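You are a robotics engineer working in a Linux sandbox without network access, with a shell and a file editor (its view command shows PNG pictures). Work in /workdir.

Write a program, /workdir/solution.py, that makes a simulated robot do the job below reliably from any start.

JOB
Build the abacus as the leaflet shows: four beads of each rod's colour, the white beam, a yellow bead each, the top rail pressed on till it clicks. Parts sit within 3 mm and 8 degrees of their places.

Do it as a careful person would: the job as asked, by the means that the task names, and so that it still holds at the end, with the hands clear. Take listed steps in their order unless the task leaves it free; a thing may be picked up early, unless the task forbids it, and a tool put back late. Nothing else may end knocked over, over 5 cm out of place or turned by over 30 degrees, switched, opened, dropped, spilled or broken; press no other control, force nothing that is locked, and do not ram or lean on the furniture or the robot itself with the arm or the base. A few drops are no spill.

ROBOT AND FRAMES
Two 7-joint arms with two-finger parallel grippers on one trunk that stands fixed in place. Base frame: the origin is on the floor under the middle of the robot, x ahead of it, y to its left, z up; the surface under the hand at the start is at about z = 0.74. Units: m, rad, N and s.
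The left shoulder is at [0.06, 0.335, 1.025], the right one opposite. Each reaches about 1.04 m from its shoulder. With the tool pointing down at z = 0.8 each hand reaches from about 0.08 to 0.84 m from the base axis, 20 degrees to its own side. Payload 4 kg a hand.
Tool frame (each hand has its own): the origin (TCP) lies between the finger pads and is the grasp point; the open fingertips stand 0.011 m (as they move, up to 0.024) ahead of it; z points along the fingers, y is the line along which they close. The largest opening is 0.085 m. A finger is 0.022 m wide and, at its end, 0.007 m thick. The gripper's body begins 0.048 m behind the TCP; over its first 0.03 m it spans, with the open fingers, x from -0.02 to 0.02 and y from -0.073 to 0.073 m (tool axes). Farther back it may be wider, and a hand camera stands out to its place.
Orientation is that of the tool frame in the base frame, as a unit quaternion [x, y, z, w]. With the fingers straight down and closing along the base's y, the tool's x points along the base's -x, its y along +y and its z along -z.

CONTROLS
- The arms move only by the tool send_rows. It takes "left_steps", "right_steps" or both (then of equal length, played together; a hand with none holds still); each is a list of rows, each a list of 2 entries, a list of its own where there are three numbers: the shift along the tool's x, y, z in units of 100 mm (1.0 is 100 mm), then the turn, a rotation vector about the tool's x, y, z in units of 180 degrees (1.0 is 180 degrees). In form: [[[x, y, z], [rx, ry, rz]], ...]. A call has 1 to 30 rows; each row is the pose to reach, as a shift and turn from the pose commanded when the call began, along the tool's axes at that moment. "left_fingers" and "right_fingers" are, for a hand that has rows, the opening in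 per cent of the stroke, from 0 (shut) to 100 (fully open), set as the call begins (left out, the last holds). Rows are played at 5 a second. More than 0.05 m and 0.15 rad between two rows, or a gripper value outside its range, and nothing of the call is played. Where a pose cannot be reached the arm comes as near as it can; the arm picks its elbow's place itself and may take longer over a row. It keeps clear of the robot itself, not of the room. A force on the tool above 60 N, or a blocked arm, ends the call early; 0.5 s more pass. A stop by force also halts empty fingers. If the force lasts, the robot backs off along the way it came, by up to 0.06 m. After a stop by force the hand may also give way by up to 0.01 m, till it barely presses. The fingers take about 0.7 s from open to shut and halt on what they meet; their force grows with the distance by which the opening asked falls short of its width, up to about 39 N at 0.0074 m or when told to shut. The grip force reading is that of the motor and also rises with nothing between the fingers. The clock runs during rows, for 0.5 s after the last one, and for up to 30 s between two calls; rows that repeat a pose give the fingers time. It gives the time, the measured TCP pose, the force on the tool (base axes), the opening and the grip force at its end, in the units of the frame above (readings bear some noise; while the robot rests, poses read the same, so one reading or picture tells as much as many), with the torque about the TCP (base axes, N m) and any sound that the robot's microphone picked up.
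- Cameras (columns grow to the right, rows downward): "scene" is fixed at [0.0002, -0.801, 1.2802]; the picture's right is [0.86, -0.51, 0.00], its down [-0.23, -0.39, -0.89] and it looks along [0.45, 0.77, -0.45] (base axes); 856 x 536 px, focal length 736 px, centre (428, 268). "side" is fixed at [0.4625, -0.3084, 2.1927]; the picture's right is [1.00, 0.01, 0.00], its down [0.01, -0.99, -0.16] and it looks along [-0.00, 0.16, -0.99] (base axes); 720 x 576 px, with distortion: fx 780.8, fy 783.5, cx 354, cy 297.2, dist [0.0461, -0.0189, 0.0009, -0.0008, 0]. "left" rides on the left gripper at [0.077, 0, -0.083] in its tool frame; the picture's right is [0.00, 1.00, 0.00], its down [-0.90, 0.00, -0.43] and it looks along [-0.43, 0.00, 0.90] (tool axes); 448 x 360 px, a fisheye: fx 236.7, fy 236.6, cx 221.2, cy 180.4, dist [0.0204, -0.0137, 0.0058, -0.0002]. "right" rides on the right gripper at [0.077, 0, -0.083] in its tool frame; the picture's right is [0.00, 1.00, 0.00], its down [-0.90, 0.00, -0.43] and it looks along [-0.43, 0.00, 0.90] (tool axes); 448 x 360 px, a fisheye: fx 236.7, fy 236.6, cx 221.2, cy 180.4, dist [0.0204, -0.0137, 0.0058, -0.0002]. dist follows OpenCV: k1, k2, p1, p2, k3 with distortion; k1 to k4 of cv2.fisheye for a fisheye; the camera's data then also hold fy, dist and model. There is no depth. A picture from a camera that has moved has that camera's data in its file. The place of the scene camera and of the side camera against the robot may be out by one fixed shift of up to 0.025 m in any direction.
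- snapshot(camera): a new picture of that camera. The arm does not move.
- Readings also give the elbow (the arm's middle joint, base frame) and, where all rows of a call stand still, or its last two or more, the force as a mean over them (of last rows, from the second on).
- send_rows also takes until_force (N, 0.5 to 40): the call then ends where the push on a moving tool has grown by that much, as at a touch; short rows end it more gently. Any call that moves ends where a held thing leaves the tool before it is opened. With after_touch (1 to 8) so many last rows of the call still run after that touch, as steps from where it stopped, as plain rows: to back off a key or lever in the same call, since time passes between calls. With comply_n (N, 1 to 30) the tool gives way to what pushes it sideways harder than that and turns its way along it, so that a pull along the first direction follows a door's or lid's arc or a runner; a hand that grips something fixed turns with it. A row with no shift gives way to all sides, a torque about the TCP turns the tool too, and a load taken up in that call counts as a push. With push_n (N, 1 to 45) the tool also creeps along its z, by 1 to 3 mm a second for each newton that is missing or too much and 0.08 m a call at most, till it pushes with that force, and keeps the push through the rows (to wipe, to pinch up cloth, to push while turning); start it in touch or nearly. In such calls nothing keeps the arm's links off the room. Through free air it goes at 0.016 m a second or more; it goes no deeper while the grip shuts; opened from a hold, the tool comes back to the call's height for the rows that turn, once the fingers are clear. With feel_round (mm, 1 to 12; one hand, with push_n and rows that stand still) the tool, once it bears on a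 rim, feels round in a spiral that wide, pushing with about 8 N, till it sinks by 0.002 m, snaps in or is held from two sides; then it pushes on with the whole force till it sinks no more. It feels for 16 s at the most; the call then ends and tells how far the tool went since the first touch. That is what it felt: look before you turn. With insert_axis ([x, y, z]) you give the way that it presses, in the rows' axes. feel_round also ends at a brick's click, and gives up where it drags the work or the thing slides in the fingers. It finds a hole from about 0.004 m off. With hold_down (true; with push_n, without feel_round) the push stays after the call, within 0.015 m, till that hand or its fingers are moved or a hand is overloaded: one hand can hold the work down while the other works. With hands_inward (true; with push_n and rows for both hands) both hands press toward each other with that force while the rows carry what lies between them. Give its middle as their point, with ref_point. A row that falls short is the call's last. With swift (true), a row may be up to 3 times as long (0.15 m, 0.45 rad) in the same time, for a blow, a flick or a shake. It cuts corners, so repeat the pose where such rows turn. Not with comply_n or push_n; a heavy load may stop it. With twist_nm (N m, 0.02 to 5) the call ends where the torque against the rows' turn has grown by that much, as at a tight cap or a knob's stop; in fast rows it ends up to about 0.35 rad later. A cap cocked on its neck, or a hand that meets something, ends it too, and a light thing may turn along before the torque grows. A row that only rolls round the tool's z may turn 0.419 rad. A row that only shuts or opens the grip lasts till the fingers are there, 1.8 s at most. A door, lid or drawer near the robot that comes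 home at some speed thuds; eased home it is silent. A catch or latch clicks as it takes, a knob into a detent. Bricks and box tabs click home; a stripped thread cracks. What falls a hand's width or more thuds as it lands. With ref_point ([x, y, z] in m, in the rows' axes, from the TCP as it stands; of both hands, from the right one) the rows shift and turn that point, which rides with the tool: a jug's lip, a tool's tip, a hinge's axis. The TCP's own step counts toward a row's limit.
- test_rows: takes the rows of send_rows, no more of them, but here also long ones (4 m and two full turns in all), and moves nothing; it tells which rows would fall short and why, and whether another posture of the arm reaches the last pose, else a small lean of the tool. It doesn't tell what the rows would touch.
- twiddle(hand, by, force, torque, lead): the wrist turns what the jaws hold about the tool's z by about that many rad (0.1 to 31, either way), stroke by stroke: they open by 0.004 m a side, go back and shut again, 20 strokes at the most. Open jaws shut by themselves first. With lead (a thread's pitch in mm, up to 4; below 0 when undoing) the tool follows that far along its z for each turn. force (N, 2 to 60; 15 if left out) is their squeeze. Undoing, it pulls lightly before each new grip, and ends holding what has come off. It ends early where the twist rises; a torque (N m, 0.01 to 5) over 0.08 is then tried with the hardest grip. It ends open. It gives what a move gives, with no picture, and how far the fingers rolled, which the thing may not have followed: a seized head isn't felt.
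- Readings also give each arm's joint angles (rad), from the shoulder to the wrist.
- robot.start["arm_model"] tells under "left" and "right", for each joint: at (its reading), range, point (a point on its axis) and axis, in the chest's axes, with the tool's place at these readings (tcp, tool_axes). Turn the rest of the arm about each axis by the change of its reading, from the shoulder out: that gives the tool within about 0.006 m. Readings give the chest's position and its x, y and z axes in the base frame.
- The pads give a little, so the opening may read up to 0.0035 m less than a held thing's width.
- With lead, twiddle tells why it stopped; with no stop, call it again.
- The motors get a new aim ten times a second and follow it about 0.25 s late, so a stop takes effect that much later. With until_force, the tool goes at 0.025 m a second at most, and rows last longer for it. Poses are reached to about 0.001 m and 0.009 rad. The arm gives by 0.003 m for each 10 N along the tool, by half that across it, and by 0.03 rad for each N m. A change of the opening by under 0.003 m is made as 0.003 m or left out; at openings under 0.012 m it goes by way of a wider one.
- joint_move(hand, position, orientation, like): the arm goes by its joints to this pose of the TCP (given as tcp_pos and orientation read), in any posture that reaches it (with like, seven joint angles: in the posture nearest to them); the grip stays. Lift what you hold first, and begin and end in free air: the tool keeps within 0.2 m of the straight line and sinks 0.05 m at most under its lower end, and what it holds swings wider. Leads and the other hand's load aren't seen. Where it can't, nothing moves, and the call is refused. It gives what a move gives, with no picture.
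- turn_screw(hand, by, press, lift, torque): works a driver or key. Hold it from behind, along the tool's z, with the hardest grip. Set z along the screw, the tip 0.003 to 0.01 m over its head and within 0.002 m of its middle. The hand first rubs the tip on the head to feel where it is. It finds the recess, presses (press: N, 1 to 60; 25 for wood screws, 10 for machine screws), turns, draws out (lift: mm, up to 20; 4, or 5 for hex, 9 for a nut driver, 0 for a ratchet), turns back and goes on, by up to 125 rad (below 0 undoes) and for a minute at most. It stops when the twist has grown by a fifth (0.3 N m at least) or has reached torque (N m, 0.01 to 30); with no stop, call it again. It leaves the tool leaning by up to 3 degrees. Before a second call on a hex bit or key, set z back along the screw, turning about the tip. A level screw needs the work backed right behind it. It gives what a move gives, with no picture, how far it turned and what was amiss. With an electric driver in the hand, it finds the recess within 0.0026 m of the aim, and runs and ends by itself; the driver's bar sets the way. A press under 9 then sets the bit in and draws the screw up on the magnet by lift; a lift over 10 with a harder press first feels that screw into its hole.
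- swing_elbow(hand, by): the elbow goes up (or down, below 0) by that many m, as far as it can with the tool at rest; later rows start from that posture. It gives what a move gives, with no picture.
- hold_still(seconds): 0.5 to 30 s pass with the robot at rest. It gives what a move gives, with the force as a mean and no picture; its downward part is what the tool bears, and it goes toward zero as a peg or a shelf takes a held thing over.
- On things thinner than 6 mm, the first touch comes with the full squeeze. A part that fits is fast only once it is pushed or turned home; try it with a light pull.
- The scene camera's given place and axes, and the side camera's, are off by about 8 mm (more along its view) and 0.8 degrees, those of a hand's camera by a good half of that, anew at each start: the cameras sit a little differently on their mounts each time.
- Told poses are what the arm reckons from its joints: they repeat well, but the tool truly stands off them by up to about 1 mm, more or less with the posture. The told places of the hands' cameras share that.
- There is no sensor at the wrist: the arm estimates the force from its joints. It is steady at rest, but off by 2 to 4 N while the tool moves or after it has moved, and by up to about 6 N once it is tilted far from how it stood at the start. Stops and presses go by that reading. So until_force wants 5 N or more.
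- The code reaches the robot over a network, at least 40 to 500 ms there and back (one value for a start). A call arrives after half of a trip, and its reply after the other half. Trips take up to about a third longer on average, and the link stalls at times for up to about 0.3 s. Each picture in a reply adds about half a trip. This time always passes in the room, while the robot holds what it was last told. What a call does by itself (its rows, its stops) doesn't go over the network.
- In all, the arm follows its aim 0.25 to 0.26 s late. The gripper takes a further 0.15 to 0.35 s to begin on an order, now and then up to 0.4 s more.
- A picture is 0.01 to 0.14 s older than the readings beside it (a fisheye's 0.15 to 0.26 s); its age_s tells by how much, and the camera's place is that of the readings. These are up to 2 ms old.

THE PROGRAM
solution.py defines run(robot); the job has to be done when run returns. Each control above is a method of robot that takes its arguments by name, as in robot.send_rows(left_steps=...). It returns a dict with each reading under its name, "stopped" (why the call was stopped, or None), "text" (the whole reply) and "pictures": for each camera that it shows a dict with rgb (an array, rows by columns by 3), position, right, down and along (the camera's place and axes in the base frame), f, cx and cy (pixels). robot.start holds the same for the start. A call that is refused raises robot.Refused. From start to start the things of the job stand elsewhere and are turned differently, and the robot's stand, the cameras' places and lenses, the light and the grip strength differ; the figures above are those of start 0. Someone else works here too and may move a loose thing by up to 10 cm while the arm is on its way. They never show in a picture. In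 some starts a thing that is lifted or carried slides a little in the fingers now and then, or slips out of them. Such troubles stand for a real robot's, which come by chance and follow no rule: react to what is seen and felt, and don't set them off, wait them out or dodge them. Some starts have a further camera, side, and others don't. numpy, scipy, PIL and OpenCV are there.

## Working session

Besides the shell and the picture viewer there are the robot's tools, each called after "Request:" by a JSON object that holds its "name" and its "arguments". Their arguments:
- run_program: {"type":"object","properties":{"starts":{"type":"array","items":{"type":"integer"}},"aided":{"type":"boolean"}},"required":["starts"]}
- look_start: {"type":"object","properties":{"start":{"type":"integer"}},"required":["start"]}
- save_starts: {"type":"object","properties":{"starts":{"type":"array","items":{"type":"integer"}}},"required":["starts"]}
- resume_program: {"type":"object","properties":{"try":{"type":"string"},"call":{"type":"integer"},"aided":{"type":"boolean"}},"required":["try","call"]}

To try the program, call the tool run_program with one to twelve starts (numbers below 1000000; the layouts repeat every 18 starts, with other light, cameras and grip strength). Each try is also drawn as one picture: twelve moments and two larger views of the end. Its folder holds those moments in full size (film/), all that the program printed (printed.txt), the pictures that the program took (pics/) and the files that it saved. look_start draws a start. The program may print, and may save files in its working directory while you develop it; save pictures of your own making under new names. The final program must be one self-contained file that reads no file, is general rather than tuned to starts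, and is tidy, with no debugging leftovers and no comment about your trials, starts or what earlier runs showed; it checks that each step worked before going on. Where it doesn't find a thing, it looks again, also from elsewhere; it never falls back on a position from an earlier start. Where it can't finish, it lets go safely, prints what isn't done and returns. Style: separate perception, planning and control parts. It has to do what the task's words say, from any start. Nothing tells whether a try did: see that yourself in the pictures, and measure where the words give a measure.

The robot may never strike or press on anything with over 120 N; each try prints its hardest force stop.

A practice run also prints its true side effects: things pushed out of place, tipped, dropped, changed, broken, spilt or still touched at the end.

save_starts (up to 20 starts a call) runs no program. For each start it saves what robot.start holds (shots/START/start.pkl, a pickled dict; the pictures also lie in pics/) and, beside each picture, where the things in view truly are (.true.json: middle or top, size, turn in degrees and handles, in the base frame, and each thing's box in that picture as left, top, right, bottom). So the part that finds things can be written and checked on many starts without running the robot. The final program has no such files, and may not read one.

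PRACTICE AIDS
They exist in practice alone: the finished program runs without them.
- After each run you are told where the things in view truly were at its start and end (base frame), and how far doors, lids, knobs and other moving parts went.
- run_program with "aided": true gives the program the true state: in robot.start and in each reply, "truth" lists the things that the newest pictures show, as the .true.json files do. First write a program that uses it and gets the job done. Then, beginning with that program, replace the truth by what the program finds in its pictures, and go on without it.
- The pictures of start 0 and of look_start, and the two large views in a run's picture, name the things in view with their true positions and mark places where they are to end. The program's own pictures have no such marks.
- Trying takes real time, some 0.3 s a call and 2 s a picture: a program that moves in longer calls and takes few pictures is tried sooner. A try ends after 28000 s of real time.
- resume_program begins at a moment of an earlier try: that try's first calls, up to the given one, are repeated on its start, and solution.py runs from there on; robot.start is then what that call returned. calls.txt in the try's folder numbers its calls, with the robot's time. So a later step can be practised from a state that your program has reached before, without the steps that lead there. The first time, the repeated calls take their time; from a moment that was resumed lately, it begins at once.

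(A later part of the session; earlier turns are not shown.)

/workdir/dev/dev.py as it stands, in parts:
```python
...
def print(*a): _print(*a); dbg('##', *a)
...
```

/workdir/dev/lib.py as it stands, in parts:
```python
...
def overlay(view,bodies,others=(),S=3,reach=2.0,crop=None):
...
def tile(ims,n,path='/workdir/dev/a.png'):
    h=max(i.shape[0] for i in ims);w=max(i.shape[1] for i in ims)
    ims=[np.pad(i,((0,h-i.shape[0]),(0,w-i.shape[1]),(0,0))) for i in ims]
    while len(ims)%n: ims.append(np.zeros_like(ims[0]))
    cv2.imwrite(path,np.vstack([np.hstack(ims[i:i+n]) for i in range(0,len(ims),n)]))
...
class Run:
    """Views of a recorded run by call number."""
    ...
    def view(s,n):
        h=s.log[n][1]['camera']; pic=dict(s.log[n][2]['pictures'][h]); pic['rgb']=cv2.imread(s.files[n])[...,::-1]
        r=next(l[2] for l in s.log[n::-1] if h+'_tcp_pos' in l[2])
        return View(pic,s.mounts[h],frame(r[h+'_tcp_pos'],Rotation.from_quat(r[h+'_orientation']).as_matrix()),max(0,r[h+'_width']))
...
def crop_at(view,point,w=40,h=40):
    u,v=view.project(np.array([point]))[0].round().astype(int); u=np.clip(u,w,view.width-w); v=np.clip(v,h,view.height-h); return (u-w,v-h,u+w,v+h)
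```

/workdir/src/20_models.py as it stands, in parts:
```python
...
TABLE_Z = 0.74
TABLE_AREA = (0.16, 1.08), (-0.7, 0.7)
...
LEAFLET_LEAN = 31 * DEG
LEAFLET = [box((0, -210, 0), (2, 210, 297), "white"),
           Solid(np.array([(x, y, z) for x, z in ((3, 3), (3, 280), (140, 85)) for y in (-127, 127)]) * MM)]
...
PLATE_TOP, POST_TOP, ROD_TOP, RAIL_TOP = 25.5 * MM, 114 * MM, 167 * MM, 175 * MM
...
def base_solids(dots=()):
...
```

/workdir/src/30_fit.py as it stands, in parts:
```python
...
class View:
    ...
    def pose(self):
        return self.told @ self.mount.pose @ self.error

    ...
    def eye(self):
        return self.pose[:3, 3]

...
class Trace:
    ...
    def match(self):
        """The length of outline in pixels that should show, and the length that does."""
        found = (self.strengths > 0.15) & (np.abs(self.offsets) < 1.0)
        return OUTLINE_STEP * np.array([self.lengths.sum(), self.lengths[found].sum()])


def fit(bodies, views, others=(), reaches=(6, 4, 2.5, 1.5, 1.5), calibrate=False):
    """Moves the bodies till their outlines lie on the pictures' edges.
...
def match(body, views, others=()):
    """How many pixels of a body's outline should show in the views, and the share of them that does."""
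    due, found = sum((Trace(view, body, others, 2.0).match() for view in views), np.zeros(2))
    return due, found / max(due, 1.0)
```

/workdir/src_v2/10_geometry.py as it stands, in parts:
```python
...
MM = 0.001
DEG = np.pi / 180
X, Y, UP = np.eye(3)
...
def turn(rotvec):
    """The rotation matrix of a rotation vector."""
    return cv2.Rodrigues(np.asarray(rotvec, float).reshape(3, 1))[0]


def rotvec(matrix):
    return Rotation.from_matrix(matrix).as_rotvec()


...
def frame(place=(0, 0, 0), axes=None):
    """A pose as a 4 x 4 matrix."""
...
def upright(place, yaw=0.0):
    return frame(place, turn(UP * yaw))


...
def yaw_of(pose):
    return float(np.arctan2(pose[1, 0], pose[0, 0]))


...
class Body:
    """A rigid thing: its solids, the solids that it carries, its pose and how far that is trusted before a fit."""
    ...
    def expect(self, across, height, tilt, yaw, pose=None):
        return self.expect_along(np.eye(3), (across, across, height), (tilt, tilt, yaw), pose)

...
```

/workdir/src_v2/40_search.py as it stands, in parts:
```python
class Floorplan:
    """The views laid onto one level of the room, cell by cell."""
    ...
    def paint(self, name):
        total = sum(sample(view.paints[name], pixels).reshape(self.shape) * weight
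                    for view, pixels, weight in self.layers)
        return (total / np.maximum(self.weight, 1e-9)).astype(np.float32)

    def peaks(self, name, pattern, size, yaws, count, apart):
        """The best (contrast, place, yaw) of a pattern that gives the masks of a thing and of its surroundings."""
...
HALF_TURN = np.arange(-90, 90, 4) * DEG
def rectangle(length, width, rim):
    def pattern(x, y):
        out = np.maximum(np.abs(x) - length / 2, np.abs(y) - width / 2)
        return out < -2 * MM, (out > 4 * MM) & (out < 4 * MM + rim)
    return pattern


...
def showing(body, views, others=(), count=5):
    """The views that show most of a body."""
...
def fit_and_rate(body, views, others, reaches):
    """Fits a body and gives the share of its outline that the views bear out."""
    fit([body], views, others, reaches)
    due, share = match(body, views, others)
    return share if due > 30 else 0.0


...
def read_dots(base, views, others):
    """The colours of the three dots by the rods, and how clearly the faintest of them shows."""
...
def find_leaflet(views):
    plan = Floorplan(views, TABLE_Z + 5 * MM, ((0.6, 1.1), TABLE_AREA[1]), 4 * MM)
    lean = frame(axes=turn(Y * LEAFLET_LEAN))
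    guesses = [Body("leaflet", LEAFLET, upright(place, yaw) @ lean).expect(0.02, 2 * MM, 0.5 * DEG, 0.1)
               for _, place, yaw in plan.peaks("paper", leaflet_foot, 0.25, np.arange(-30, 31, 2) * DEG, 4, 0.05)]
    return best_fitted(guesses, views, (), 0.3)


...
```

Request:
{"name": "run_program", "arguments": {"starts": [9,11,12,13,14,15,16,17]}}

```text
start 9: the program ran to its end; ended at 706 s after 322 calls; force stops 0; side effects: none; picture: runs/016_start9/film.png
truly, at the start (base frame, m): abacus base middle [0.64, 0.026, 0.824], turned 145.0 degrees; red bead middle [0.783, 0.269, 0.757], turned -29.0 degrees; red bead middle [0.631, 0.402, 0.757], turned -35.0 degrees; red bead middle [0.651, 0.211, 0.757], turned -90.0 degrees; red bead middle [0.636, -0.134, 0.757], turned 118.0 degrees; yellow bead middle [0.791, 0.366, 0.757], turned -134.0 degrees; blue bead middle [0.678, 0.303, 0.757], turned -35.0 degrees; blue bead middle [0.74, 0.202, 0.757], turned 160.0 degrees; blue bead middle [0.472, 0.301, 0.749], turned -62.0 degrees; blue bead middle [0.388, -0.151, 0.749], turned 9.0 degrees; yellow bead middle [0.598, 0.269, 0.757], turned 59.0 degrees; green bead middle [0.64, -0.206, 0.757], turned -79.0 degrees; green bead middle [0.561, 0.17, 0.757], turned -94.0 degrees; green bead middle [0.623, -0.313, 0.757], turned -47.0 degrees; green bead middle [0.473, -0.18, 0.749], turned 142.0 degrees; yellow bead middle [0.54, -0.284, 0.757], turned 92.0 degrees
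truly, at the end (base frame, m): abacus base middle [0.64, 0.025, 0.824], turned 145.0 degrees; red bead middle [0.677, 0.0, 0.793], turned -40.0 degrees; red bead middle [0.677, 0.0, 0.811], turned -43.0 degrees; red bead middle [0.677, 0.0, 0.775], turned -50.0 degrees; red bead middle [0.677, 0.0, 0.829], turned 110.0 degrees; yellow bead middle [0.678, 0.0, 0.875], turned -170.0 degrees; blue bead middle [0.64, 0.026, 0.775], turned -72.0 degrees; blue bead middle [0.64, 0.025, 0.811], turned 151.0 degrees; blue bead middle [0.641, 0.025, 0.793], turned -68.0 degrees; blue bead middle [0.64, 0.025, 0.829], turned 1.0 degrees; yellow bead middle [0.641, 0.026, 0.875], turned 54.0 degrees; green bead middle [0.603, 0.051, 0.811], turned -71.0 degrees; green bead middle [0.604, 0.051, 0.775], turned -105.0 degrees; green bead middle [0.603, 0.052, 0.793], turned -88.0 degrees; green bead middle [0.603, 0.051, 0.829], turned 138.0 degrees; yellow bead middle [0.603, 0.051, 0.875], turned 57.0 degrees
The abacus is built.

start 11: the program ran to its end; ended at 848 s after 334 calls; force stops 0; side effects: none; picture: runs/016_start11/film.png
truly, at the start (base frame, m): abacus base middle [0.627, 0.041, 0.824], turned -17.0 degrees; red bead middle [0.838, 0.321, 0.75], turned 137.0 degrees; red bead middle [0.708, 0.476, 0.752], turned 64.0 degrees; red bead middle [0.793, 0.418, 0.757], turned -22.0 degrees; red bead middle [0.618, -0.106, 0.757], turned 127.0 degrees; yellow bead middle [0.705, 0.225, 0.757], turned -74.0 degrees; blue bead middle [0.677, 0.407, 0.757], turned 18.0 degrees; blue bead middle [0.62, 0.273, 0.757], turned 87.0 degrees; blue bead middle [0.374, 0.376, 0.749], turned -89.0 degrees; blue bead middle [0.426, -0.186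, 0.749], turned -127.0 degrees; yellow bead middle [0.559, 0.48, 0.751], turned -118.0 degrees; green bead middle [0.61, -0.195, 0.757], turned -95.0 degrees; green bead middle [0.51, 0.305, 0.753], turned 11.0 degrees; green bead middle [0.62, -0.274, 0.757], turned 84.0 degrees; green bead middle [0.531, -0.18, 0.757], turned -108.0 degrees; yellow bead middle [0.561, -0.306, 0.757], turned 21.0 degrees
truly, at the end (base frame, m): abacus base middle [0.627, 0.041, 0.824], turned -17.0 degrees; red bead middle [0.584, 0.055, 0.829], turned 122.0 degrees; red bead middle [0.585, 0.054, 0.811], turned -60.0 degrees; red bead middle [0.584, 0.054, 0.793], turned -45.0 degrees; red bead middle [0.584, 0.054, 0.775], turned 111.0 degrees; yellow bead middle [0.585, 0.054, 0.875], turned -91.0 degrees; blue bead middle [0.627, 0.041, 0.793], turned 19.0 degrees; blue bead middle [0.627, 0.041, 0.775], turned 79.0 degrees; blue bead middle [0.628, 0.042, 0.829], turned -91.0 degrees; blue bead middle [0.628, 0.042, 0.811], turned -128.0 degrees; yellow bead middle [0.671, 0.028, 0.875], turned 136.0 degrees; green bead middle [0.671, 0.028, 0.793], turned -91.0 degrees; green bead middle [0.671, 0.028, 0.829], turned -159.0 degrees; green bead middle [0.671, 0.028, 0.775], turned 81.0 degrees; green bead middle [0.671, 0.029, 0.811], turned -98.0 degrees; yellow bead middle [0.628, 0.042, 0.875], turned 4.0 degrees
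top rail: it met the tip of a rod.
The abacus is built.

start 12: the program ran to its end; ended at 772 s after 321 calls; force stops 0; side effects: none; picture: runs/016_start12/film.png
truly, at the start (base frame, m): abacus base middle [0.53, -0.077, 0.824], turned 165.0 degrees; red bead middle [0.756, 0.321, 0.757], turned -35.0 degrees; red bead middle [0.635, 0.341, 0.757], turned 56.0 degrees; red bead middle [0.587, 0.14, 0.757], turned -64.0 degrees; red bead middle [0.585, -0.222, 0.757], turned -90.0 degrees; yellow bead middle [0.571, 0.265, 0.757], turned -11.0 degrees; blue bead middle [0.696, 0.174, 0.757], turned 16.0 degrees; blue bead middle [0.648, 0.105, 0.752], turned 90.0 degrees; blue bead middle [0.502, 0.351, 0.757], turned 0.0 degrees; blue bead middle [0.506, -0.265, 0.757], turned -136.0 degrees; yellow bead middle [0.384, 0.156, 0.749], turned -109.0 degrees; green bead middle [0.582, -0.295, 0.757], turned -90.0 degrees; green bead middle [0.481, 0.146, 0.757], turned 176.0 degrees; green bead middle [0.604, -0.446, 0.749], turned 20.0 degrees; green bead middle [0.331, -0.241, 0.749], turned 161.0 degrees; yellow bead middle [0.419, -0.227, 0.749], turned 76.0 degrees
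truly, at the end (base frame, m): abacus base middle [0.53, -0.077, 0.824], turned 165.0 degrees; red bead middle [0.573, -0.088, 0.829], turned -40.0 degrees; red bead middle [0.573, -0.089, 0.793], turned 37.0 degrees; red bead middle [0.573, -0.089, 0.811], turned -55.0 degrees; red bead middle [0.573, -0.089, 0.775], turned -105.0 degrees; yellow bead middle [0.53, -0.077, 0.875], turned -25.0 degrees; blue bead middle [0.53, -0.076, 0.811], turned 18.0 degrees; blue bead middle [0.53, -0.077, 0.829], turned 168.0 degrees; blue bead middle [0.53, -0.076, 0.793], turned -17.0 degrees; blue bead middle [0.53, -0.076, 0.775], turned -147.0 degrees; yellow bead middle [0.487, -0.065, 0.875], turned -110.0 degrees; green bead middle [0.486, -0.065, 0.775], turned -108.0 degrees; green bead middle [0.486, -0.065, 0.793], turned 156.0 degrees; green bead middle [0.486, -0.065, 0.811], turned 98.0 degrees; green bead middle [0.486, -0.065, 0.829], turned 145.0 degrees; yellow bead middle [0.574, -0.088, 0.875], turned 79.0 degrees
The abacus is built.

start 13: the program ran to its end; ended at 813 s after 380 calls; force stops 0; side effects: none; picture: runs/016_start13/film.png
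truly, at the start (base frame, m): abacus base middle [0.652, 0.079, 0.824], turned 69.0 degrees; red bead middle [0.602, 0.322, 0.757], turned 71.0 degrees; red bead middle [0.627, 0.391, 0.757], turned -21.0 degrees; red bead middle [0.741, 0.337, 0.757], turned -169.0 degrees; red bead middle [0.585, -0.122, 0.757], turned -90.0 degrees; yellow bead middle [0.622, 0.458, 0.757], turned -179.0 degrees; blue bead middle [0.745, 0.417, 0.757], turned -149.0 degrees; blue bead middle [0.736, 0.23, 0.757], turned -161.0 degrees; blue bead middle [0.365, 0.348, 0.749], turned -15.0 degrees; blue bead middle [0.344, -0.173, 0.749], turned 158.0 degrees; yellow bead middle [0.499, 0.254, 0.757], turned 10.0 degrees; green bead middle [0.582, -0.195, 0.757], turned -90.0 degrees; green bead middle [0.419, 0.264, 0.749], turned 129.0 degrees; green bead middle [0.584, -0.281, 0.757], turned -90.0 degrees; green bead middle [0.46, -0.118, 0.753], turned 41.0 degrees; yellow bead middle [0.487, -0.294, 0.757], turned 158.0 degrees
truly, at the end (base frame, m): abacus base middle [0.652, 0.079, 0.824], turned 69.0 degrees; red bead middle [0.636, 0.037, 0.775], turned 46.0 degrees; red bead middle [0.637, 0.037, 0.811], turned -56.0 degrees; red bead middle [0.637, 0.037, 0.793], turned 165.0 degrees; red bead middle [0.637, 0.037, 0.829], turned -21.0 degrees; yellow bead middle [0.652, 0.08, 0.875], turned 145.0 degrees; blue bead middle [0.653, 0.08, 0.775], turned 119.0 degrees; blue bead middle [0.653, 0.08, 0.793], turned 179.0 degrees; blue bead middle [0.653, 0.079, 0.829], turned 69.0 degrees; blue bead middle [0.652, 0.08, 0.811], turned 169.0 degrees; yellow bead middle [0.637, 0.038, 0.875], turned -87.0 degrees; green bead middle [0.668, 0.122, 0.811], turned -16.0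 degrees; green bead middle [0.668, 0.121, 0.775], turned 164.0 degrees; green bead middle [0.668, 0.121, 0.829], turned -17.0 degrees; green bead middle [0.668, 0.121, 0.793], turned 111.0 degrees; yellow bead middle [0.669, 0.121, 0.875], turned -73.0 degrees
blue bead 2: it does not show between the fingers.
top rail: it met the tip of a rod.
top rail: it met the tip of a rod.
top rail: it met the tip of a rod.
top rail: it met the tip of a rod.
top rail: it met the tip of a rod.
top rail: it met the tip of a rod.
top rail: it met the tip of a rod.
top rail: it met the tip of a rod.
top rail: it met the tip of a rod.
The abacus is built.

start 14: the program ran to its end; ended at 745 s after 340 calls; force stops 0; side effects: none; picture: runs/016_start14/film.png
truly, at the start (base frame, m): abacus base middle [0.595, -0.027, 0.824], turned -24.0 degrees; red bead middle [0.778, 0.136, 0.757], turned 148.0 degrees; red bead middle [0.638, 0.343, 0.757], turned 160.0 degrees; red bead middle [0.723, 0.374, 0.753], turned -128.0 degrees; red bead middle [0.65, -0.166, 0.753], turned -149.0 degrees; yellow bead middle [0.761, 0.294, 0.757], turned -74.0 degrees; blue bead middle [0.695, 0.155, 0.757], turned -6.0 degrees; blue bead middle [0.6, 0.095, 0.749], turned -4.0 degrees; blue bead middle [0.432, 0.128, 0.749], turned -41.0 degrees; blue bead middle [0.374, -0.351, 0.749], turned 49.0 degrees; yellow bead middle [0.475, 0.211, 0.749], turned 66.0 degrees; green bead middle [0.632, -0.314, 0.757], turned -21.0 degrees; green bead middle [0.544, 0.336, 0.757], turned -55.0 degrees; green bead middle [0.632, -0.422, 0.757], turned 135.0 degrees; green bead middle [0.467, -0.287, 0.749], turned 105.0 degrees; yellow bead middle [0.572, -0.316, 0.757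], turned -5.0 degrees
truly, at the end (base frame, m): abacus base middle [0.595, -0.026, 0.824], turned -24.0 degrees; red bead middle [0.554, -0.008, 0.793], turned 154.0 degrees; red bead middle [0.554, -0.008, 0.775], turned -152.0 degrees; red bead middle [0.554, -0.009, 0.811], turned 117.0 degrees; red bead middle [0.554, -0.008, 0.829], turned 10.0 degrees; yellow bead middle [0.637, -0.045, 0.875], turned -98.0 degrees; blue bead middle [0.595, -0.026, 0.793], turned -2.0 degrees; blue bead middle [0.596, -0.026, 0.811], turned -121.0 degrees; blue bead middle [0.595, -0.026, 0.775], turned -31.0 degrees; blue bead middle [0.596, -0.027, 0.829], turned 27.0 degrees; yellow bead middle [0.554, -0.008, 0.875], turned 41.0 degrees; green bead middle [0.636, -0.045, 0.793], turned -17.0 degrees; green bead middle [0.636, -0.044, 0.829], turned -77.0 degrees; green bead middle [0.637, -0.045, 0.775], turned 141.0 degrees; green bead middle [0.637, -0.045, 0.811], turned 111.0 degrees; yellow bead middle [0.595, -0.026, 0.875], turned -29.0 degrees
The abacus is built.

start 15: the program ran to its end; ended at 149 s after 64 calls; force stops 0; side effects: none; picture: runs/016_start15/film.png
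truly, at the start (base frame, m): abacus base middle [0.54, 0.07, 0.824], turned 54.0 degrees; red bead middle [0.762, 0.445, 0.757], turned 132.0 degrees; red bead middle [0.611, 0.419, 0.757], turned 164.0 degrees; red bead middle [0.614, 0.223, 0.757], turned 54.0 degrees; red bead middle [0.712, -0.126, 0.757], turned 178.0 degrees; yellow bead middle [0.67, 0.445, 0.757], turned 30.0 degrees; blue bead middle [0.681, 0.321, 0.757], turned -22.0 degrees; blue bead middle [0.605, 0.345, 0.757], turned -90.0 degrees; blue bead middle [0.403, 0.346, 0.749], turned -152.0 degrees; blue bead middle [0.408, -0.122, 0.749], turned -57.0 degrees; yellow bead middle [0.539, 0.493, 0.749], turned 180.0 degrees; green bead middle [0.791, -0.199, 0.749], turned -22.0 degrees; green bead middle [0.316, 0.378, 0.749], turned 69.0 degrees; green bead middle [0.598, -0.338, 0.752], turned 85.0 degrees; green bead middle [0.513, -0.196, 0.757], turned -102.0 degrees; yellow bead middle [0.495, -0.289, 0.757], turned -40.0 degrees
truly, at the end (base frame, m): abacus base middle [0.54, 0.07, 0.824], turned 54.0 degrees; red bead middle [0.762, 0.445, 0.757], turned 132.0 degrees; red bead middle [0.611, 0.419, 0.757], turned 164.0 degrees; red bead middle [0.614, 0.223, 0.757], turned 54.0 degrees; red bead middle [0.712, -0.126, 0.757], turned 178.0 degrees; yellow bead middle [0.67, 0.445, 0.757], turned 30.0 degrees; blue bead middle [0.681, 0.321, 0.757], turned -22.0 degrees; blue bead middle [0.605, 0.345, 0.757], turned -90.0 degrees; blue bead middle [0.403, 0.346, 0.749], turned -152.0 degrees; blue bead middle [0.408, -0.122, 0.749], turned -57.0 degrees; yellow bead middle [0.539, 0.493, 0.749], turned 180.0 degrees; green bead middle [0.791, -0.199, 0.749], turned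 -22.0 degrees; green bead middle [0.316, 0.378, 0.749], turned 69.0 degrees; green bead middle [0.598, -0.338, 0.752], turned 85.0 degrees; green bead middle [0.513, -0.196, 0.757], turned -102.0 degrees; yellow bead middle [0.495, -0.289, 0.757], turned -40.0 degrees
Giving up: the base is nowhere to be seen.
Not done: red bead 1, red bead 2, red bead 3, red bead 4, blue bead 1, blue bead 2, blue bead 3, blue bead 4, green bead 1, green bead 2, green bead 3, green bead 4, white beam, yellow bead on the red rod, yellow bead on the blue rod, yellow bead on the green rod, top rail.

start 16: the program ran to its end; ended at 823 s after 363 calls; force stops 0; side effects: none; picture: runs/016_start16/film.png
truly, at the start (base frame, m): abacus base middle [0.546, -0.101, 0.824], turned 31.0 degrees; red bead middle [0.72, 0.324, 0.753], turned -77.0 degrees; red bead middle [0.588, 0.287, 0.757], turned -141.0 degrees; red bead middle [0.573, 0.053, 0.752], turned -84.0 degrees; red bead middle [0.6, -0.268, 0.757], turned 24.0 degrees; yellow bead middle [0.654, 0.281, 0.757], turned 114.0 degrees; blue bead middle [0.705, 0.211, 0.757], turned -29.0 degrees; blue bead middle [0.767, 0.219, 0.757], turned -14.0 degrees; blue bead middle [0.355, 0.301, 0.749], turned 116.0 degrees; blue bead middle [0.533, -0.262, 0.757], turned 13.0 degrees; yellow bead middle [0.541, 0.162, 0.757], turned -48.0 degrees; green bead middle [0.725, -0.406, 0.757], turned -26.0 degrees; green bead middle [0.381, 0.195, 0.749], turned 55.0 degrees; green bead middle [0.584, -0.431, 0.757], turned -90.0 degrees; green bead middle [0.354, -0.344, 0.749], turned -124.0 degrees; yellow bead middle [0.505, -0.473, 0.757], turned -102.0 degrees
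truly, at the end (base frame, m): abacus base middle [0.546, -0.101, 0.824], turned 31.0 degrees; red bead middle [0.507, -0.124, 0.829], turned -159.0 degrees; red bead middle [0.507, -0.124, 0.793], turned -136.0 degrees; red bead middle [0.507, -0.124, 0.811], turned -128.0 degrees; red bead middle [0.507, -0.123, 0.775], turned 52.0 degrees; yellow bead middle [0.546, -0.1, 0.875], turned 158.0 degrees; blue bead middle [0.546, -0.101, 0.793], turned 1.0 degrees; blue bead middle [0.546, -0.101, 0.811], turned -29.0 degrees; blue bead middle [0.546, -0.1, 0.829], turned -36.0 degrees; blue bead middle [0.546, -0.1, 0.775], turned 35.0 degrees; yellow bead middle [0.584, -0.078, 0.875], turned -18.0 degrees; green bead middle [0.584, -0.078, 0.775], turned -5.0 degrees; green bead middle [0.584, -0.077, 0.811], turned 59.0 degrees; green bead middle [0.585, -0.078, 0.793], turned -91.0 degrees; green bead middle [0.585, -0.078, 0.829], turned -97.0 degrees; yellow bead middle [0.508, -0.124, 0.875], turned -102.0 degrees
yellow bead on the blue rod: it slipped out of the left hand.
The base does not show where it was: looking for it.
The abacus is built.

start 17: the program ran to its end; ended at 695 s after 316 calls; force stops 0; side effects: none; picture: runs/016_start17/film.png
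truly, at the start (base frame, m): abacus base middle [0.585, 0.027, 0.824], turned -5.0 degrees; red bead middle [0.563, 0.354, 0.757], turned 156.0 degrees; red bead middle [0.635, 0.362, 0.757], turned -42.0 degrees; red bead middle [0.59, 0.2, 0.757], turned -86.0 degrees; red bead middle [0.602, -0.158, 0.757], turned 116.0 degrees; yellow bead middle [0.741, 0.404, 0.757], turned 29.0 degrees; blue bead middle [0.642, 0.274, 0.757], turned 177.0 degrees; blue bead middle [0.575, 0.278, 0.757], turned -3.0 degrees; blue bead middle [0.369, 0.324, 0.749], turned -157.0 degrees; blue bead middle [0.485, -0.225, 0.757], turned -67.0 degrees; yellow bead middle [0.428, 0.298, 0.749], turned 25.0 degrees; green bead middle [0.587, -0.229, 0.757], turned -10.0 degrees; green bead middle [0.406, 0.188, 0.749], turned 77.0 degrees; green bead middle [0.584, -0.348, 0.757], turned -22.0 degrees; green bead middle [0.511, -0.167, 0.757], turned -90.0 degrees; yellow bead middle [0.374, -0.186, 0.749], turned -155.0 degrees
truly, at the end (base frame, m): abacus base middle [0.585, 0.027, 0.824], turned -5.0 degrees; red bead middle [0.54, 0.03, 0.793], turned 153.0 degrees; red bead middle [0.54, 0.03, 0.811], turned -52.0 degrees; red bead middle [0.54, 0.03, 0.829], turned -92.0 degrees; red bead middle [0.54, 0.03, 0.775], turned 101.0 degrees; yellow bead middle [0.54, 0.031, 0.875], turned 24.0 degrees; blue bead middle [0.585, 0.027, 0.775], turned 172.0 degrees; blue bead middle [0.585, 0.027, 0.793], turned 61.0 degrees; blue bead middle [0.585, 0.027, 0.829], turned -147.0 degrees; blue bead middle [0.584, 0.027, 0.811], turned -87.0 degrees; yellow bead middle [0.585, 0.027, 0.875], turned 20.0 degrees; green bead middle [0.629, 0.023, 0.811], turned -13.0 degrees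; green bead middle [0.63, 0.023, 0.775], turned 72.0 degrees; green bead middle [0.63, 0.023, 0.793], turned -29.0 degrees; green bead middle [0.63, 0.023, 0.829], turned -97.0 degrees; yellow bead middle [0.629, 0.023, 0.875], turned -160.0 degrees
The abacus is built.
```

```bash
cd /workdir && cat > dev/t36.py <<'E'
exec(open('/workdir/dev/lib.py').read())
r=Run('016_start15'); views=[r.view(n) for n in r.snaps][:12]; print(len(r.snaps))
leaf=find_leaflet(views); print(leaf and leaf.place); others=[leaf] if leaf else []
plan = Floorplan(views, TABLE_Z + PLATE_TOP, TABLE_AREA, 4 * MM, others)
for c,place,yaw in plan.peaks("brown", rectangle(0.21, 0.08, 0.02), 0.14, HALF_TURN, 6, 0.04):
    print(round(c,2),place,yaw/DEG)
for yaw in (54,234):
    b=Body('base',base_solids(),upright((0.54,0.07,TABLE_Z),yaw*DEG)).expect(0.02, 2 * MM, 0.2 * DEG, 0.2)
    vs=showing(b,views,others); print(fit_and_rate(b,vs,others,(12, 9, 6, 4, 2.5, 2)),b.place,yaw_of(b.pose)/DEG,read_dots(b,views,others))
ims=[overlay(v,[b],S=2,crop=crop_at(v,b.place+UP*0.05,110,110)) for v in vs[:3]]
ims+=[cv2.cvtColor(cv2.resize((v.paints['brown']*255).astype('uint8'),None,fx=2,fy=2),cv2.COLOR_GRAY2BGR)[c[1]*2:c[3]*2,c[0]*2:c[2]*2] for v in vs[:3] for c in [crop_at(v,b.place+UP*0.05,110,110)]]
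tile(ims,3)
E
python dev/t36.py
```

```text
26
None
0.8 [0.54 0.08 0.77] 54.0
0.71 [ 0.81 -0.03  0.77] -90.0
0.62 [0.52 0.04 0.77] 54.0
0.56 [0.56 0.11 0.77] 54.0
0.55 [0.81 0.01 0.77] -90.0
0.52 [ 0.81 -0.07  0.77] -90.0
0.37387935627025143 [0.54 0.08 0.74] 52.94881691766437 (('red', 'blue', 'green'), np.float32(0.28680253))
0.37381956858372134 [0.54 0.08 0.74] -127.0541504003205 (('red', 'red', 'red'), 0.0)
```

View /workdir/dev/a.png

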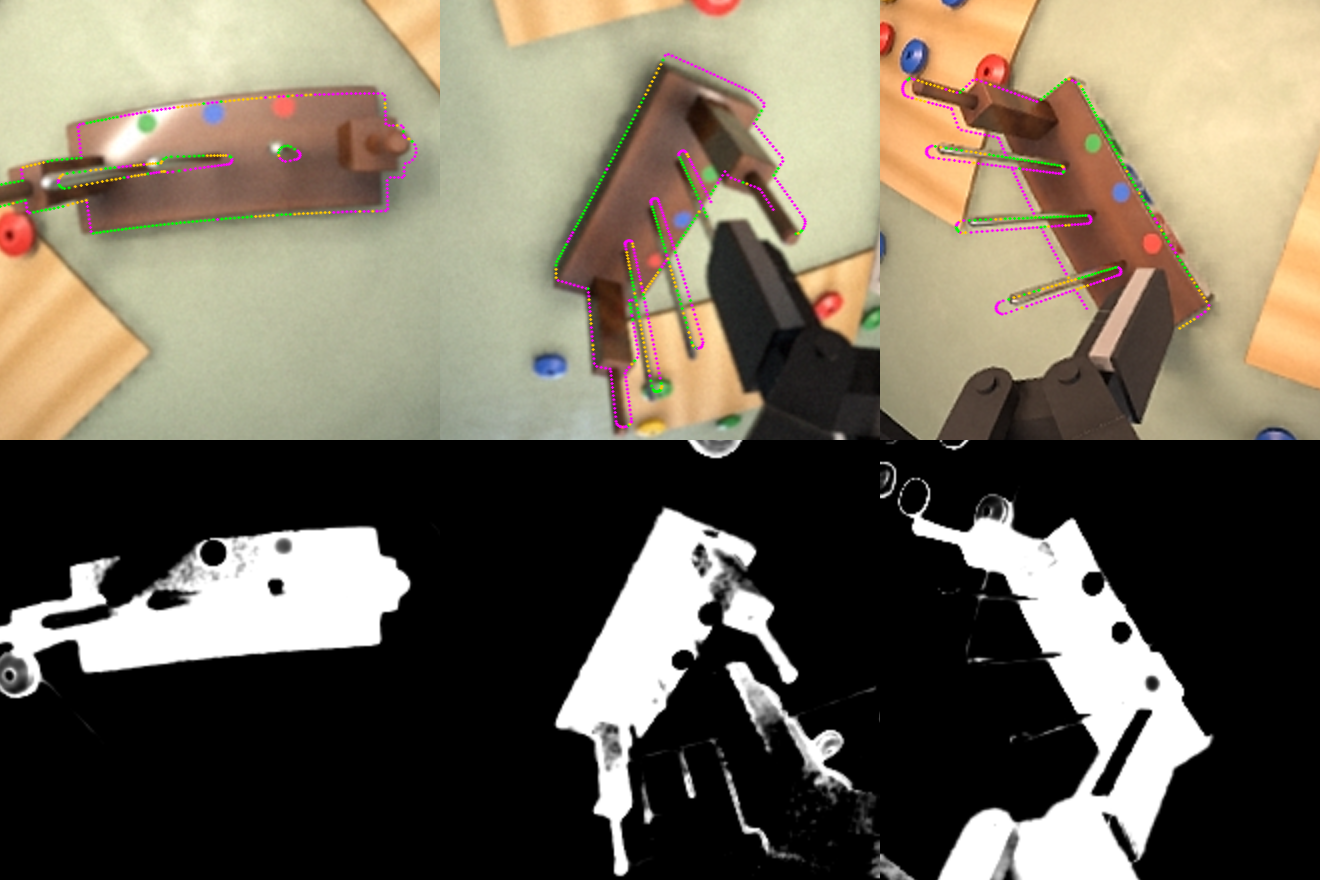

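```bash
cd /workdir && cat > dev/t37.py <<'E'
exec(open('/workdir/dev/lib.py').read())
r=Run('016_start15'); views=[r.view(n) for n in r.snaps][:12]
def reset():
    for v in views: v.mount.pose=np.eye(4); v.error=np.eye(4)
plan = Floorplan(views, TABLE_Z + PLATE_TOP, TABLE_AREA, 4 * MM, [])
for c,place,yaw in plan.peaks("brown", rectangle(0.21, 0.08, 0.02), 0.14, HALF_TURN, 6, 0.04):
  for half in (0,np.pi):
    reset(); t=time.process_time()
    b=Body('base',base_solids(),upright(place-UP*PLATE_TOP,yaw+half)).expect(0.02, 1 * MM, 0.2 * DEG, 0.2)
    vs=showing(b,views,[],8); fit([b],vs,[],(12, 9, 6, 4, 2.5, 2),calibrate=True)
    print(np.round(match(b,vs),2),b.place*1000,round(yaw_of(b.pose)/DEG,1),read_dots(b,views,[]),[(m.pose[:3,3]/MM,rotvec(m.pose[:3,:3])/DEG) for m in r.mounts.values()],round(time.process_time()-t,1))
    if half==0 and c>0.75: l=find_leaflet(views); print(l and l.place)
E
python dev/t37.py; grep -h calibrate runs/01[146]*/debug.txt | cut -c1-220
```

```text
[4822.5     0.85] [540.79  71.95 740.44] 53.8 (('red', 'blue', 'green'), np.float32(0.99683964)) [(array([ 2.89, -3.26,  5.4 ]), array([0.01, 0.57, 0.29])), (array([-0.42,  1.25, -8.99]), array([-0.46,  0.3 ,  0.02]))] 0.7
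[ 0.64 -0.09  0.75]
[4822.46    0.85] [540.79  71.96 740.44] -126.2 (('red', 'red', 'red'), 0.0) [(array([ 2.9 , -3.27,  5.4 ]), array([0.  , 0.57, 0.29])), (array([-0.42,  1.22, -9.01]), array([-0.47,  0.3 ,  0.02]))] 0.4
[3216.2     0.28] [841.31 -34.29 739.05] -90.6 (('red', 'red', 'red'), 0.0) [(array([  5.53,   8.04, -22.5 ]), array([ 1.16, -0.8 , -1.6 ])), (array([ -1.56,   6.19, -23.14]), array([1.43, 0.24, 2.62]))] 0.3
[3211.89    0.28] [840.89 -34.51 739.02] 89.4 (('red', 'red', 'red'), 0.0) [(array([  5.58,   8.37, -22.24]), array([ 1.19, -0.8 , -1.55])), (array([ -1.39,   6.36, -22.82]), array([1.39, 0.24, 2.66]))] 0.3
[4691.25    0.41] [515.36  43.03 739.12] 53.3 (('red', 'red', 'blue'), 0.0) [(array([-7.01, -7.64, 10.17]), array([-1.19,  1.24,  1.42])), (array([-2.8 , -6.67, -8.44]), array([-1.41,  0.17, -0.19]))] 0.4
[4692.25    0.4 ] [515.38  43.1  739.11] -126.7 (('red', 'red', 'red'), 0.0) [(array([-7.06, -7.65, 10.2 ]), array([-1.19,  1.25,  1.42])), (array([-2.88, -6.78, -8.39]), array([-1.44,  0.18, -0.19]))] 0.4
[5181.93    0.46] [566.51 108.17 740.49] 53.9 (('blue', 'green', 'red'), np.float32(0.0)) [(array([ 2.63, -5.12,  8.26]), array([-0.4 ,  0.48,  0.13])), (array([ 1.24, -4.17, -7.85]), array([-1.14, -0.02, -0.23]))] 0.4
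[5178.27    0.46] [566.5  108.17 740.49] -126.1 (('red', 'red', 'red'), 0.0) [(array([ 2.61, -5.16,  8.28]), array([-0.41,  0.48,  0.13])), (array([ 1.18, -4.07, -7.89]), array([-1.13, -0.02, -0.21]))] 0.5
[3037.48    0.29] [827.66  11.3  740.39] -88.9 (('red', 'red', 'red'), 0.0) [(array([ 5.08, -3.42,  2.31]), array([-0.18, -0.07, -1.04])), (array([ 3.68,  8.43, -9.  ]), array([ 0.96, -0.13,  1.3 ]))] 0.4
[3032.56    0.29] [827.36  11.1  740.41] 91.0 (('red', 'red', 'red'), 0.0) [(array([ 5.2 , -4.34,  3.05]), array([-0.27, -0.05, -0.99])), (array([ 3.29,  8.22, -8.89]), array([ 0.91, -0.09,  1.31]))] 0.4
[2800.62    0.25] [830.24 -76.46 739.52] -90.2 (('red', 'red', 'red'), 0.0) [(array([ 1.64,  2.67, -4.32]), array([ 0.43, -0.22, -0.1 ])), (array([  1.  ,   1.43, -10.86]), array([ 1.04, -0.13,  1.36]))] 0.4
[2799.5     0.25] [830.34 -76.12 739.53] 89.8 (('red', 'red', 'red'), 0.0) [(array([ 1.51,  2.93, -4.43]), array([ 0.45, -0.21, -0.17])), (array([  0.73,   1.45, -10.78]), array([ 1.08, -0.12,  1.36]))] 0.4
    calibrate 25.2s [(array([3. , 0.4, 8.6]), array([ 0.21,  0.04, -0.04])), (array([-1. , -0.9,  6.4]), array([-0.27,  0.35,  0.53]))]
    calibrate 22.0s [(array([-0.8,  5.3, -6.8]), array([-0.61,  0.02, -0.5 ])), (array([ 1. , -1.8,  3.7]), array([-0.  ,  0.14, -0.07]))]
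    calibrate 25.5s [(array([-0.8, -0.1,  2.6]), array([-0.48,  0.03, -0.41])), (array([ 6.6,  3.3, -2.2]), array([ 0.2 , -0.21,  0.45]))]
    calibrate 24.0s [(array([ 5. , -2.9, -3.2]), array([ 0.06, -0.67, -0.2 ])), (array([ 0.4, -0.8,  4.7]), array([-0.2 , -0.23,  0.54]))]
    calibrate 20.6s [(array([ 7.2,  0.8, -6.6]), array([-0.12,  0.23, -0.61])), (array([-1. ,  1.5,  5.3]), array([-0.19,  0.65, -0.24]))]
    calibrate 17.1s [(array([-2.7, -0.1, 14.8]), array([ 0.01, -0.09,  0.39])), (array([-1.3, -0.4, -4.4]), array([-0.3 , -0.25, -0.13]))]
    calibrate 20.9s [(array([-1.6, -0.2,  6.8]), array([ 0.16, -0.13,  0.25])), (array([0.4, 1.4, 8.4]), array([-0.  , -0.14, -0.2 ]))]
    calibrate 20.2s [(array([1.6, 0.2, 0.3]), array([-0.29,  0.38, -0.03])), (array([-0.6, -1.8,  2.8]), array([-0.09, -0.14,  0.12]))]
    calibrate 19.1s [(array([ 4.4,  0.5, -0.2]), array([-0.57,  0.23, -0.28])), (array([-2.1, -1.1, -8.3]), array([-0.41, -0.49, -0.05]))]
    calibrate 22.6s [(array([1.5, 3.1, 8.8]), array([0.09, 0.44, 0.22])), (array([-2.3,  1.4,  8.6]), array([ 0.15, -0.26,  0.41]))]
    calibrate 32.3s [(array([ 3.6, -3.6, -1.6]), array([-0.27,  0.06, -0.42])), (array([-4.3,  3. ,  5.1]), array([0.02, 0.33, 0.16]))]
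    calibrate 31.4s [(array([-4.3, -7.3,  1.2]), array([-0.29,  0.18,  0.32])), (array([ 0.5,  1.3, -0. ]), array([-0.51, -0.16,  0.  ]))]
    calibrate 27.8s [(array([3. , 2.7, 7.3]), array([ 0.02, -0.38, -0.16])), (array([-1.4,  4.7,  0.6]), array([ 0.09, -0.25, -0.02]))]
    calibrate 23.2s [(array([ 0.6, -1.9, -1. ]), array([-0.25, -0.03,  0.11])), (array([-0.3,  2.2, -4.8]), array([-0.17, -0.84, -0.01]))]
    calibrate 27.8s [(array([ 6.7, -1.6,  6.1]), array([-0.09, -0.05,  0.36])), (array([  0.3,   2.5, -12.3]), array([-0.63,  0.14, -0.77]))]
    calibrate 29.1s [(array([ 3.5, -0.9,  5. ]), array([-0.49, -0.66,  0.49])), (array([ 0.8,  0.8, -0.5]), array([ 0.  , -0.29,  0.44]))]
    calibrate 33.1s [(array([1.6, 3.2, 8.8]), array([0.12, 0.41, 0.22])), (array([-2.4,  1.5,  8.5]), array([ 0.17, -0.27,  0.42]))]
```

```bash
cd /workdir && cat > dev/t38.py <<'E'
exec(open('/workdir/dev/lib.py').read())
r=Run('016_start15'); views=[r.view(n) for n in r.snaps][:12]
r.mounts['left'].pose=frame(np.array([ 2.89, -3.26,  5.4 ])*MM,turn(np.array([0.01, 0.57, 0.29])*DEG)); r.mounts['right'].pose=frame(np.array([-0.42,  1.25, -8.99])*MM,turn(np.array([-0.46,  0.3 ,  0.02])*DEG))
plan = Floorplan(views, TABLE_Z + 5 * MM, ((0.6, 1.1), TABLE_AREA[1]), 4 * MM)
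lean = frame(axes=turn(Y * LEAFLET_LEAN))
for c,place,yaw in plan.peaks("paper", leaflet_foot, 0.25, np.arange(-30, 31, 2) * DEG, 4, 0.05):
    b=Body("leaflet", LEAFLET, upright(place, yaw) @ lean).expect(0.02, 2 * MM, 0.5 * DEG, 0.1); vs=showing(b,views)
    print(c,place,yaw/DEG,fit_and_rate(b,vs,(),(10, 7, 4, 2.5, 1.5)),b.place)
P=cv2.resize((plan.paint('paper')*255).astype('uint8'),None,fx=3,fy=3)[::-1,::-1]
ims=[v.rgb[...,::-1].astype('uint8') for v in (views[1],views[4],views[10])]+[cv2.cvtColor((v.paints['paper']*255).astype('uint8'),cv2.COLOR_GRAY2BGR) for v in (views[1],views[4],views[10])]
A=np.vstack([np.hstack(ims[:3]),np.hstack(ims[3:])]); P=cv2.cvtColor(P,cv2.COLOR_GRAY2BGR)
tile([A,P],1)
E
python dev/t38.py
```

```text
0.5314646 [1.02 0.39 0.74] -14.0 0.0 [1.02 0.39 0.74]
0.4759522 [1.01 0.33 0.74] -10.0 0.0 [1.01 0.33 0.74]
0.4691127 [ 0.64 -0.1   0.74] 4.0 0.3077341659604467 [ 0.64 -0.09  0.75]
0.46616578 [1.01 0.25 0.74] 0.0 0.0 [1.01 0.25 0.74]
```

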